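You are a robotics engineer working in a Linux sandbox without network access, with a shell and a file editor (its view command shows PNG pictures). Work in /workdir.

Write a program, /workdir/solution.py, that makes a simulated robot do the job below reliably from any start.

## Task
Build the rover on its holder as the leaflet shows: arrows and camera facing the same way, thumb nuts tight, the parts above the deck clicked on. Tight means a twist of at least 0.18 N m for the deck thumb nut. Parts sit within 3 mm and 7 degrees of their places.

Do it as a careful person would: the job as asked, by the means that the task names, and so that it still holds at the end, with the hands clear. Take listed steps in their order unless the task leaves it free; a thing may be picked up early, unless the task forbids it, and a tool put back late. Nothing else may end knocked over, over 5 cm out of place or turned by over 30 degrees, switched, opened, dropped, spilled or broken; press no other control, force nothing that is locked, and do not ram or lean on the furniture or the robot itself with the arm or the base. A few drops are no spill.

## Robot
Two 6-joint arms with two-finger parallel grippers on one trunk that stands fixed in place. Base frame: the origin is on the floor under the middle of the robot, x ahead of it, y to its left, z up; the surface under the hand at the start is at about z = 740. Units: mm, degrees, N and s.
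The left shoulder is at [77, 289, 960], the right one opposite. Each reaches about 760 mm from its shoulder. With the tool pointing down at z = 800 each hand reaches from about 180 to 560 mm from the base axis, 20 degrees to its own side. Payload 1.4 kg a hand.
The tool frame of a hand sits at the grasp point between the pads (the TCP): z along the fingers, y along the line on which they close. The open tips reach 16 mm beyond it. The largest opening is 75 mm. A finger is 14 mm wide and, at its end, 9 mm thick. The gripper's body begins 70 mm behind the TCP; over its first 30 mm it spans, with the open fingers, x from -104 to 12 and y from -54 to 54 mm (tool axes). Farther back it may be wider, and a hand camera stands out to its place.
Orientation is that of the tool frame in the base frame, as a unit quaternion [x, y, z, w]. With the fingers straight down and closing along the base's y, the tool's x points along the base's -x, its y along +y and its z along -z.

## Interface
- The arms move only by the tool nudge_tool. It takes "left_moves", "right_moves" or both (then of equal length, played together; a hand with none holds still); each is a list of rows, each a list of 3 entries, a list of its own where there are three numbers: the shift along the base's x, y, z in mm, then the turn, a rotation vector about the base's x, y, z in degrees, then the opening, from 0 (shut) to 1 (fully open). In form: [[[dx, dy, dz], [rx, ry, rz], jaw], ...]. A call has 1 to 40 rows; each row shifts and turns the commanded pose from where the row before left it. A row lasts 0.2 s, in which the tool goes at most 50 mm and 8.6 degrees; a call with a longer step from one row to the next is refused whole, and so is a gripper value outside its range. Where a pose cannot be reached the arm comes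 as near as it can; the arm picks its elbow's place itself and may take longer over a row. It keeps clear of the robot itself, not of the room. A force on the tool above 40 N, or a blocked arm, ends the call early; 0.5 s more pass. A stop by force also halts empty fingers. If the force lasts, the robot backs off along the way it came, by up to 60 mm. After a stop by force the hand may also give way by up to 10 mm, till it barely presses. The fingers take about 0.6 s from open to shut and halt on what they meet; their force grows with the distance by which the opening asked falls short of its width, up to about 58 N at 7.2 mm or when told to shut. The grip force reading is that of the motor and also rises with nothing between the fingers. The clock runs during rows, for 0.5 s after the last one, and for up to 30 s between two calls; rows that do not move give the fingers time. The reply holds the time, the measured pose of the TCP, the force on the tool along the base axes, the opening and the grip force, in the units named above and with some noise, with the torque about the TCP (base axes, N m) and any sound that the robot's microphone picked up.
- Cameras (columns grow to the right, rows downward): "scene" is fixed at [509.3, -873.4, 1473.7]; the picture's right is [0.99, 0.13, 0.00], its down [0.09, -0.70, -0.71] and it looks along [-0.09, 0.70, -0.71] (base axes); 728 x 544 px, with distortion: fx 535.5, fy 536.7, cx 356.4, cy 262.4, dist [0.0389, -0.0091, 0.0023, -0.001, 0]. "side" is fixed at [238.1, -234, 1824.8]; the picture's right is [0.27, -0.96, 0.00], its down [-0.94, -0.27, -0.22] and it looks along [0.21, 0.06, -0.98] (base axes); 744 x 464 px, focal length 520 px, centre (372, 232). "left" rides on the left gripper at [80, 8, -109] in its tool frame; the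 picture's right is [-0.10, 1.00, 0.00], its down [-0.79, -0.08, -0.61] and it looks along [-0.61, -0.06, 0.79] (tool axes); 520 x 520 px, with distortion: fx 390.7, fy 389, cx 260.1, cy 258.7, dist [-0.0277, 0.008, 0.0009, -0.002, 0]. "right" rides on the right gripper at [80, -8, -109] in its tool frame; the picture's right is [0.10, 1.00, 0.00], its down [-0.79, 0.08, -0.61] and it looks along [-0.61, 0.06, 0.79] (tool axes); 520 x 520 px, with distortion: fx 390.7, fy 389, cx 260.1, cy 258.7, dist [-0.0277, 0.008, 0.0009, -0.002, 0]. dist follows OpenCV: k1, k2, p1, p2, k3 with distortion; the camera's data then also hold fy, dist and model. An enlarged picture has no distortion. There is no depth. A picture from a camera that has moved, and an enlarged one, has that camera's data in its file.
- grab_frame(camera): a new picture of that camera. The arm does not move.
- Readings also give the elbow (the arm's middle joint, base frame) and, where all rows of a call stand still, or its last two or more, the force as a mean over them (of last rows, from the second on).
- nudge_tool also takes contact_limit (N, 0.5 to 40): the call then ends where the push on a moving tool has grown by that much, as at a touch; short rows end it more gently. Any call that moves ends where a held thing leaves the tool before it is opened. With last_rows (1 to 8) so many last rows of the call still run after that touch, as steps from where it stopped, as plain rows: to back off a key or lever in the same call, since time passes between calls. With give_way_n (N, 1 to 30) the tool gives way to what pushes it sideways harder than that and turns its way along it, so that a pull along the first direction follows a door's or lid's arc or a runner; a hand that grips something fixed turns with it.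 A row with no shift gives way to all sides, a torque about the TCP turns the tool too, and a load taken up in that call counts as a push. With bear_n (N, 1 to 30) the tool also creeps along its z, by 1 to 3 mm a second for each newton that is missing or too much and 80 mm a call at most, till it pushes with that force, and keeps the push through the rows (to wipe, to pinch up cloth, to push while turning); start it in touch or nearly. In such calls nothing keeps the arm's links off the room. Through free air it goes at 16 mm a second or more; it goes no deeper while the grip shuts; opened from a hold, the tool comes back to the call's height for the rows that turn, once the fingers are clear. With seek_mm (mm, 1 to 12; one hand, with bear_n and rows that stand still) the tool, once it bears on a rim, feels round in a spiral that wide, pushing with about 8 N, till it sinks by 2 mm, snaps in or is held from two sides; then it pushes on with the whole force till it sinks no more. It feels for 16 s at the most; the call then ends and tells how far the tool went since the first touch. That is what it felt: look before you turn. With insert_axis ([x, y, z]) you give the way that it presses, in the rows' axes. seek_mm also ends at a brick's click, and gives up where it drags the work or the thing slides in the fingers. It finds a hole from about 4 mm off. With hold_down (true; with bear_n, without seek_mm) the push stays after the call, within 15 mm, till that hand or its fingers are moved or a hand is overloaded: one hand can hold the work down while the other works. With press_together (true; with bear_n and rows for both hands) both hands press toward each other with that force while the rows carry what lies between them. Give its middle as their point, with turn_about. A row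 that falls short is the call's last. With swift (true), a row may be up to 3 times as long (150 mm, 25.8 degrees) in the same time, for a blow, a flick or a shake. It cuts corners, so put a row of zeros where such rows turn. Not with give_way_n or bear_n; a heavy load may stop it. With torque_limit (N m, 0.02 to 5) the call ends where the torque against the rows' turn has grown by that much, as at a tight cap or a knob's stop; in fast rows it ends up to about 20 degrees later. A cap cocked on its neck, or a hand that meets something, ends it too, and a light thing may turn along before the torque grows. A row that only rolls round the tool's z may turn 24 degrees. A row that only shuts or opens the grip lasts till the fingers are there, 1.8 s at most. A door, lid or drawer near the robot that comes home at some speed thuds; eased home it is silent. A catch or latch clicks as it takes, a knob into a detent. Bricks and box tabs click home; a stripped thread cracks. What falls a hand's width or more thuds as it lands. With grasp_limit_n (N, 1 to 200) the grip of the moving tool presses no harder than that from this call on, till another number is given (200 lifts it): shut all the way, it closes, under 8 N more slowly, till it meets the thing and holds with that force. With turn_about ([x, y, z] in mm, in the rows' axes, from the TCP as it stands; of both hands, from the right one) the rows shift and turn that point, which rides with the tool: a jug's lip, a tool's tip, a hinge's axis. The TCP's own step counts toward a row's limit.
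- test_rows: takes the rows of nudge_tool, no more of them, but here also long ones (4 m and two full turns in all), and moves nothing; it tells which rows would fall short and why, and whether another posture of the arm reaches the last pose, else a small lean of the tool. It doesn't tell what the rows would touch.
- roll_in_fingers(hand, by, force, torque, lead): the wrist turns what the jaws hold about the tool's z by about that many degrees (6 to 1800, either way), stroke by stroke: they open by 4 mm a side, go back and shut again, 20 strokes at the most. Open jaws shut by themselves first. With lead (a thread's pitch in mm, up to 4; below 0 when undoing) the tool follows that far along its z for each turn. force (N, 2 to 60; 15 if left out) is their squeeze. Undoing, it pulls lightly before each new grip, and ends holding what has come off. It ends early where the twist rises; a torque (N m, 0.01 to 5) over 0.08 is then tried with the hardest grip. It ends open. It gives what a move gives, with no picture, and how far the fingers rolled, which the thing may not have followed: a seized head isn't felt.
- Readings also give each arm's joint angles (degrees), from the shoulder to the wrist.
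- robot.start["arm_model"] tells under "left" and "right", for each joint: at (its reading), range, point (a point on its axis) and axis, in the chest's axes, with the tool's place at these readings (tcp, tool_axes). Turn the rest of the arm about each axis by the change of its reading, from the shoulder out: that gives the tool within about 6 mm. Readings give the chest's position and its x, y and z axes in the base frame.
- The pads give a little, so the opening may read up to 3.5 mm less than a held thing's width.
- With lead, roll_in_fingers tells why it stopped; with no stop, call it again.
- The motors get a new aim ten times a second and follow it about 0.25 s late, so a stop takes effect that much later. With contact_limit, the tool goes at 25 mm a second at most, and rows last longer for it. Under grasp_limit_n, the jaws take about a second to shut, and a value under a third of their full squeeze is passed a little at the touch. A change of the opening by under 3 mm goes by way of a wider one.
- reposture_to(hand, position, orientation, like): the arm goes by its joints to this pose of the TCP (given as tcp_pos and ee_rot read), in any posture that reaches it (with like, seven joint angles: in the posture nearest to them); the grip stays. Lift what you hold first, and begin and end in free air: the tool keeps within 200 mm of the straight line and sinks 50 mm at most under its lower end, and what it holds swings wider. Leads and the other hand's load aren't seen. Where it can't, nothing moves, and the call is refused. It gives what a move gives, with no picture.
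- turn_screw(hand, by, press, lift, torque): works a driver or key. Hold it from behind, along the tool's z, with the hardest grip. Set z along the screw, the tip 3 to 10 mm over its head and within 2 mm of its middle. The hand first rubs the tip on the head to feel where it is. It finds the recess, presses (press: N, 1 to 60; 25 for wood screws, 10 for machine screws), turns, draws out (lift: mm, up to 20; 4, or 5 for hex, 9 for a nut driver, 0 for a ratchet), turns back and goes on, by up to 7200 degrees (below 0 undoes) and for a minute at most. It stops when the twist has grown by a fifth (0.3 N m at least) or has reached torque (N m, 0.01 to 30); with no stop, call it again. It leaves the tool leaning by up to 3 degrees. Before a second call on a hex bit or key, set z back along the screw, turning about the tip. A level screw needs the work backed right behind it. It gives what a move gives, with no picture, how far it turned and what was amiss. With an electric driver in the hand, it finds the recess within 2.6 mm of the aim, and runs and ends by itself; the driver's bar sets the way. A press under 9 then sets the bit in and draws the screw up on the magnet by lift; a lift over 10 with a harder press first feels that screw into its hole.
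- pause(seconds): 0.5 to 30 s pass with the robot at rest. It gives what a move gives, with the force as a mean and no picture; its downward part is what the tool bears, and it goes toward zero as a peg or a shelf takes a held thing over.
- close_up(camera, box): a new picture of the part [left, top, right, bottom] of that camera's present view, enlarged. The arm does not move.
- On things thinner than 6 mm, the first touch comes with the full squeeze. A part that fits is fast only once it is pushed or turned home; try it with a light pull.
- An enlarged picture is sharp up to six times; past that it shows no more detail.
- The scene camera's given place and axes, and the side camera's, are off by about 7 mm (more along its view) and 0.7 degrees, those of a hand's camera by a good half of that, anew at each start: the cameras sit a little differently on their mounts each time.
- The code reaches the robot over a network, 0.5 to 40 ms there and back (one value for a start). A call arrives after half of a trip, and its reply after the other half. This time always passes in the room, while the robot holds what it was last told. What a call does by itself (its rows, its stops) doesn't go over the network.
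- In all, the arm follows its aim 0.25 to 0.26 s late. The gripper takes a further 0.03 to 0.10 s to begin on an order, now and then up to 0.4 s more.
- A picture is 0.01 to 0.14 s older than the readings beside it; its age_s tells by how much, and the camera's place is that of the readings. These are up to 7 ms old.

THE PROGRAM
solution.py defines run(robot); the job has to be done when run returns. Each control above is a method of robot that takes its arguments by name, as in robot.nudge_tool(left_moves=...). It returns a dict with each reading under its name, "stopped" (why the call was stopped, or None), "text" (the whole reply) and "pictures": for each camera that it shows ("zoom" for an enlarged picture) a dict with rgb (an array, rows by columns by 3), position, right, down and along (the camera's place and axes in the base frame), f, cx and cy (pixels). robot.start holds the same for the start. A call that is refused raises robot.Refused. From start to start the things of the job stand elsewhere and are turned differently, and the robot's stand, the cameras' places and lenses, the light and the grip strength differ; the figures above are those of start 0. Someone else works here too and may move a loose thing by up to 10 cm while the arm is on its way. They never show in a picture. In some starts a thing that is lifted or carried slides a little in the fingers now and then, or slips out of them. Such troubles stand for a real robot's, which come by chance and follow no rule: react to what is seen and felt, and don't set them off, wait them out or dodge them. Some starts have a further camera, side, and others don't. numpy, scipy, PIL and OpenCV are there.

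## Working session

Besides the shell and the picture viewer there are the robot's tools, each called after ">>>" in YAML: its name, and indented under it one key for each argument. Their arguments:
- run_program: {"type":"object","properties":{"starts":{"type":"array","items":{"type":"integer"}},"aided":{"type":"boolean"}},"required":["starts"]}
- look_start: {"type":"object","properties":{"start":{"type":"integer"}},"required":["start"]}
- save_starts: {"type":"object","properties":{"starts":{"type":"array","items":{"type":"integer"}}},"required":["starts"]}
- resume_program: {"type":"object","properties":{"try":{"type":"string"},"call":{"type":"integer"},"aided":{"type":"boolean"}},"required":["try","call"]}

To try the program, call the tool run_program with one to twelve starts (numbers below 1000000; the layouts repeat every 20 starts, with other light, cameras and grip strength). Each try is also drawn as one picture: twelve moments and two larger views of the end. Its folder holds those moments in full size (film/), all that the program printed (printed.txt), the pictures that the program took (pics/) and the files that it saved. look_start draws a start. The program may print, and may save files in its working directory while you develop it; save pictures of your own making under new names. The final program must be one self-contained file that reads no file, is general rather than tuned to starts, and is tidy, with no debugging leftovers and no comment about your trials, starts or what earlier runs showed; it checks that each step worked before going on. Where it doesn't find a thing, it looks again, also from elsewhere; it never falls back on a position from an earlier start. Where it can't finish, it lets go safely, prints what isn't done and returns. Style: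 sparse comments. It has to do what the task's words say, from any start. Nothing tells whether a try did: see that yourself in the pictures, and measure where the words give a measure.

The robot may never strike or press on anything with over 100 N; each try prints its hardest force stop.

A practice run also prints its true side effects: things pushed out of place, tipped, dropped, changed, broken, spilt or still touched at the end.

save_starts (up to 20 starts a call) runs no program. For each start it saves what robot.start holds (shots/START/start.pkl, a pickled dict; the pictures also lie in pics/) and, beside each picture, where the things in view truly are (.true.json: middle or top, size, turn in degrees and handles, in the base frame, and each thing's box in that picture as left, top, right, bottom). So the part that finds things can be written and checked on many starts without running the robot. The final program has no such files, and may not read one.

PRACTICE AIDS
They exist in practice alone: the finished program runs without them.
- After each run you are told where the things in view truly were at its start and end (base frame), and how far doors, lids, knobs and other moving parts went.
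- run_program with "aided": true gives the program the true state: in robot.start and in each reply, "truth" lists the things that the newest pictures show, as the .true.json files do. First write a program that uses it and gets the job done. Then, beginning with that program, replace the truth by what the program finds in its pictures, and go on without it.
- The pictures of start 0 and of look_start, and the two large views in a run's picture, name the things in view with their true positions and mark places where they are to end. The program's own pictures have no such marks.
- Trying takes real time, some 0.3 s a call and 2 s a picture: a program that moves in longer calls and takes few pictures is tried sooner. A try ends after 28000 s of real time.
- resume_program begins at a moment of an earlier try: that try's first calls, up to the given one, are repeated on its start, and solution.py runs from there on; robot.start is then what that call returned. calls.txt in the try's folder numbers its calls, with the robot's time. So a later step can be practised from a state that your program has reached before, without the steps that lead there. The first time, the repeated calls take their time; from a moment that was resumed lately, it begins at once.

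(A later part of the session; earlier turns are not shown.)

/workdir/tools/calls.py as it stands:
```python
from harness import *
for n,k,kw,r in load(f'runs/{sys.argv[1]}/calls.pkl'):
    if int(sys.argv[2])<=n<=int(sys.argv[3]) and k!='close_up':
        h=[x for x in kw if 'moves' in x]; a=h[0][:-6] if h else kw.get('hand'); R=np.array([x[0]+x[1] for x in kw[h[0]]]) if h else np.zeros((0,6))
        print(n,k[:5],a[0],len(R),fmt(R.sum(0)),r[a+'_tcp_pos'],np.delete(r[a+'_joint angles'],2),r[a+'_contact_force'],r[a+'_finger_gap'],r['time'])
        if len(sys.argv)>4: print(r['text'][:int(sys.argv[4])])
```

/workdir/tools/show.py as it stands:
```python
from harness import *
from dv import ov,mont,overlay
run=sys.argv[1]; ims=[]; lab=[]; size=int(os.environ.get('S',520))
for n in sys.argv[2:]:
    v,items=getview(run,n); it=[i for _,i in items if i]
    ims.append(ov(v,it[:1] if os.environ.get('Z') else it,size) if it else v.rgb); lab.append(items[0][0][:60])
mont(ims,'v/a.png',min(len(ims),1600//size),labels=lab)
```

```bash
cd /workdir; dmesg 2>/dev/null | grep -i -E "oom|killed" | tail -8 | cut -c1-200; ls runs | grep 034; for s in 103 111 117; do echo "## $s"; grep -E "==|LOST|TEXT|pressed|dragged|closed|gone" runs/034_start$s/say.txt | cut -c1-170; done; grep -c hunt runs/034_start1{03,11,17}/say.txt
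```

```text
034_start100
034_start103
034_start106
034_start107
034_start110
034_start111
034_start112
034_start113
034_start117
034_start118
## 103
## 111
75 == drag driver board [345.9 -166.3 748.3] right [11.5 36.3 116.5 40.4 80.8 85.8] [-40.0 -69.3 0.0] 187.40
77 LOST driver board [345.9 -166.3 748.3]
101 == drag driver board [347.0 -165.3 748.3] right [11.6 36.5 116.1 40.6 80.8 85.9] [-40.0 -69.3 0.0] 259.90
103 LOST driver board [347.0 -165.3 748.3]
129 == drag driver board [346.7 -165.2 748.5] right [16.2 38.9 109.4 49.8 90.7 91.1] [-40.0 -69.3 0.0] 336.00
131 LOST driver board [346.7 -165.2 748.5]
133 == drag driver board [346.3 -165.8 749.3] right [11.6 36.2 116.3 40.7 80.8 85.9] [-40.0 -69.3 0.0] 344.50
135 LOST driver board [346.3 -165.8 749.3]
160 == drag driver board [346.8 -165.3 748.5] right [17.9 36.5 112.3 48.6 94.4 103.2] [-40.0 -69.3 0.0] 419.90
162 LOST driver board [346.8 -165.3 748.5]
164 == drag driver board [345.8 -164.6 749.1] right [18.0 36.3 112.5 48.6 94.4 103.4] [-40.0 -69.3 0.0] 428.60
166 LOST driver board [345.8 -164.6 749.1]
168 == drag driver board [345.7 -164.9 749.1] right [16.3 38.7 109.6 49.8 90.7 91.2] [-40.0 -69.3 0.0] 438.40
170 LOST driver board [345.7 -164.9 749.1]
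## 117
63 == drag thumb nut [431.1 -22.8 747.7] right [38.7 51.6 77.5 48.0 78.8 -76.1] [-20.7 77.3 0.0] 123.70
65 LOST thumb nut [431.1 -22.8 747.7]
71 == drag thumb nut [645.5 -23.2 744.0] left [28.1 72.9 54.1 11.6 95.8 95.9] [-80.0 0.0 0.0] 156.70
76 pressed [2.8 -2.3 2.5]
77 dragged [-82.8 4.6 -9.3] [-80.0 0.0 0.0]
79 LOST thumb nut [558.9 -20.2 745.5]
83 == drag thumb nut [433.1 -24.2 749.0] right [37.7 57.3 67.0 53.1 78.8 -47.1] [-20.7 77.3 0.0] 193.30
85 LOST thumb nut [433.1 -24.2 749.0]
89 == drag thumb nut [640.9 -31.4 746.1] right [20.9 71.2 47.4 32.4 91.4 95.8] [-56.6 -56.6 0.0] 210.10
94 pressed [1.6 -0.4 0.9]
95 dragged [-50.0 -74.8 -14.1] [-40.0 -69.3 0.0]
97 LOST thumb nut [577.7 -105.2 751.0]
100 == drag thumb nut [434.2 -26.7 741.4] right [41.4 45.7 91.9 30.0 86.9 -73.2] [-20.7 77.3 0.0] 240.80
102 LOST thumb nut [434.2 -26.7 741.4]
106 == drag thumb nut [629.4 -29.8 746.4] right [18.6 67.7 54.8 30.0 81.1 106.0] [-40.0 -69.3 0.0] 267.60
111 pressed [0.2 -1.3 -5.2]
112 dragged [-52.2 -72.1 -21.1] [-40.0 -69.3 0.0]
114 LOST thumb nut [575.9 -104.3 750.7]
117 == aside thumb nut [395.9 -24.5 776.4] left 5.90 [353.2 29.5 753.8] 296.60
121 LOST thumb nut [395.9 -24.5 776.4]
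runs/034_start103/say.txt:3
runs/034_start111/say.txt:32
runs/034_start117/say.txt:10
```

```bash
cd /workdir; sed -n '/^63 /,/^80 /p' runs/034_start117/say.txt | cut -c1-150 | head -40; ./py tools/show.py 034_start117 65 76 79 94 97 111; cp v/a.png v/b.png; ./py tools/calls.py 034_start117 74 78 | cut -c1-250
```

```text
63 == drag thumb nut [431.1 -22.8 747.7] right [38.7 51.6 77.5 48.0 78.8 -76.1] [-20.7 77.3 0.0] 123.70
65 refit thumb nut [-4.2 3.2 -0.6 -0.2 -0.0 1.7] 0.80 0.89 0.20
65 search 0.96 0.86 0.17
65 LOST thumb nut [431.1 -22.8 747.7]
67 hunt thumb nut
67 refit battery [1.8 -3.1 -1.1 -0.2 -0.0 0.2] 0.83 0.93 0.94
69 hunt thumb nut
69 refit battery [-1.9 3.8 -0.2 0.3 0.2 -0.0] 0.87 0.91 1.00
69 refit thumb nut [-1.6 -0.0 1.8 0.3 0.5 3.3] 0.97 0.95 1.00
69 refit spacer [2.3 -0.6 0.7 0.7 0.1 14.0] 0.98 1.00 1.00
69 noticed thumb nut [439.3 -32.0 745.5] [-0.2 -0.2 -1.0] 0.76 0.93
71 == drag thumb nut [645.5 -23.2 744.0] left [28.1 72.9 54.1 11.6 95.8 95.9] [-80.0 0.0 0.0] 156.70
73 refit thumb nut [-4.0 -1.4 1.4 0.1 0.5 -0.8] 0.93 0.95 1.00
73 refit wheel rest [1.0 2.2 -0.9 -0.0 -1.1 0.3] 0.57 0.91 0.22
76 pressed [2.8 -2.3 2.5]
77 dragged [-82.8 4.6 -9.3] [-80.0 0.0 0.0]
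79 refit thumb nut [-21.3 -11.1 1.4 -0.0 0.0 1.1] 0.05 0.00 0.17
79 search 0.02 0.05 0.03
79 LOST thumb nut [558.9 -20.2 745.5]
81 hunt thumb nut
81 refit wheel drive [-2.1 2.2 2.6 -0.4 -2.5 -0.8] 0.88 1.00 0.33
81 refit battery [-2.5 -0.3 1.0 -0.0 0.2 -0.0] 0.95 0.95 1.00
81 refit thumb nut [-6.8 -9.9 -7.6 -11.0 6.5 2.7] 0.99 0.89 0.77
81 noticed thumb nut [641.1 -31.4 753.3] [-0.0 -0.0 -1.0] 1.00 0.81
83 == drag thumb nut [433.1 -24.2 749.0] right [37.7 57.3 67.0 53.1 78.8 -47.1] [-20.7 77.3 0.0] 193.30
85 refit thumb nut [-6.6 -5.9 0.5 -0.8 3.4 3.5] 0.92 0.70 0.22
85 search 0.92 0.76 0.23
85 LOST thumb nut [433.1 -24.2 749.0]
87 hunt thumb nut
87 refit battery [3.8 -3.7 -0.9 -0.3 -0.3 -0.2] 0.86 0.94 0.94
89 hunt thumb nut
89 refit battery [-1.7 4.2 0.1 0.2 0.1 0.2] 0.87 0.93 1.00
89 refit thumb nut [-0.1 -0.0 0.4 0.2 0.3 0.2] 0.98 0.95 1.00
89 refit spacer [0.8 -0.3 -0.6 0.2 0.4 -4.3] 0.98 1.00 1.00
89 noticed thumb nut [436.7 -26.3 748.2] [-0.3 0.1 -0.9] 0.67 0.92
89 == drag thumb nut [640.9 -31.4 746.1] right [20.9 71.2 47.4 32.4 91.4 95.8] [-56.6 -56.6 0.0] 210.10
91 refit thumb nut [-12.9 -1.3 -4.7 3.5 -2.4 -0.3] 0.99 0.87 1.00
94 pressed [1.6 -0.4 0.9]
95 dragged [-50.0 -74.8 -14.1] [-40.0 -69.3 0.0]
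97 refit thumb nut [-20.5 -11.8 4.9 -0.1 -0.0 0.2] 0.07 0.16 0.22
74 nudge l 8 [5.9 -5.0 -27.5 -0.4 0.2 -0.4] [634.9, -40.3, 782.7] [28.3 68.5 58.5  9.9 95.8 96.1] [0.7, -0.3, 1.1] 0.0 167.4
75 nudge l 7 [10.5 -0.1 -2.8 -0.2 -2.0 0.3] [638.7, -40.7, 777.0] [28.2 69.8 57.8  8.4 95.9 96. ] [-3.7, 2.2, 2.1] 0.0 169.8
77 nudge l 18 [-111.2 8.4 -14.5 3.1 7.4 -1.1] [550.5, -33.2, 762.2] [ 32.5  55.6  88.6  -3.9  98.7 100.2] [4.9, -0.8, 0.5] 0.0 174.8
78 nudge l 8 [29.9 -6.5 75.7 -3.5 -6.0 1.5] [550.4, -31.0, 800.5] [ 32.4  50.2  88.4   2.   98.9 100.2] [-0.5, 0.8, -1.6] 0.0 177.3
```

View /workdir/v/b.png

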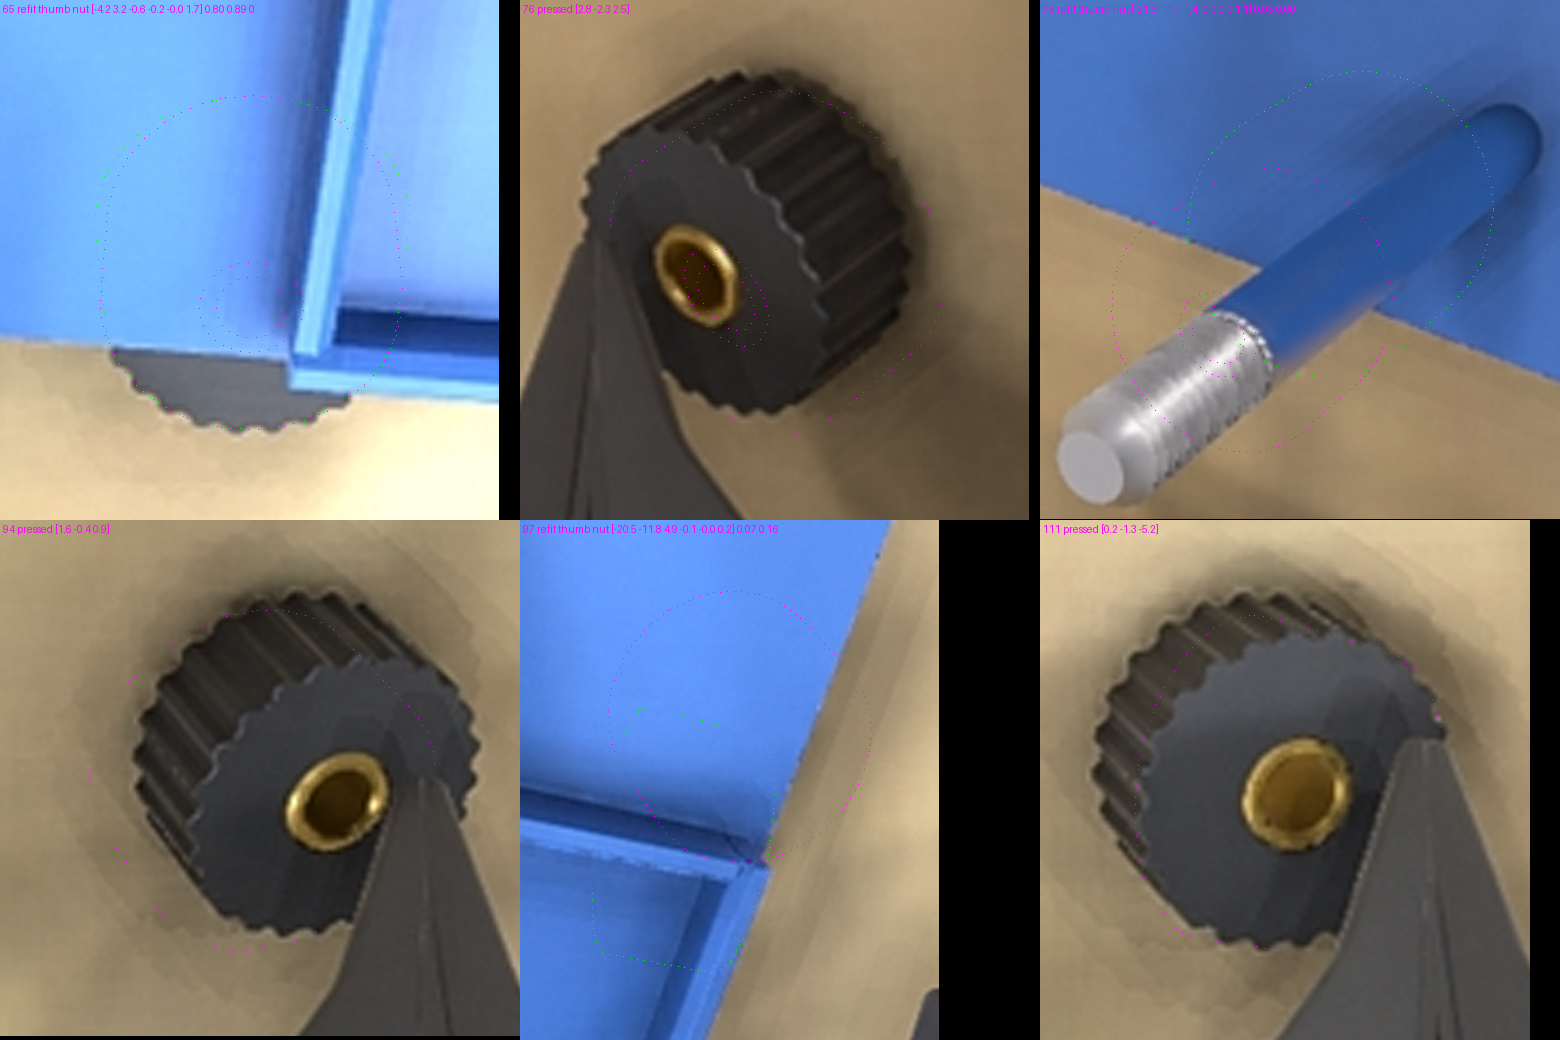

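```bash
cd /workdir; ls; wc -l src/*.py; free -m; nproc
```

```text
__pycache__
dev
lib.py
pics
py
resume.txt
runs
shots
solution.py
src
start0
tools
v
    88 src/10_base.py
   137 src/20_shape.py
   142 src/25_parts.py
   261 src/30_fit.py
   153 src/35_table.py
   302 src/40_arm.py
   154 src/45_world.py
   387 src/50_plan.py
    55 src/55_steps.py
   145 src/60_survey.py
    66 src/65_seek.py
   189 src/70_skills.py
   196 src/75_fit_in.py
   139 src/80_main.py
  2414 total
               total        used        free      shared  buff/cache   available
Mem:            3991         342        3473          13         394        3649
Swap:              0           0           0
2
```

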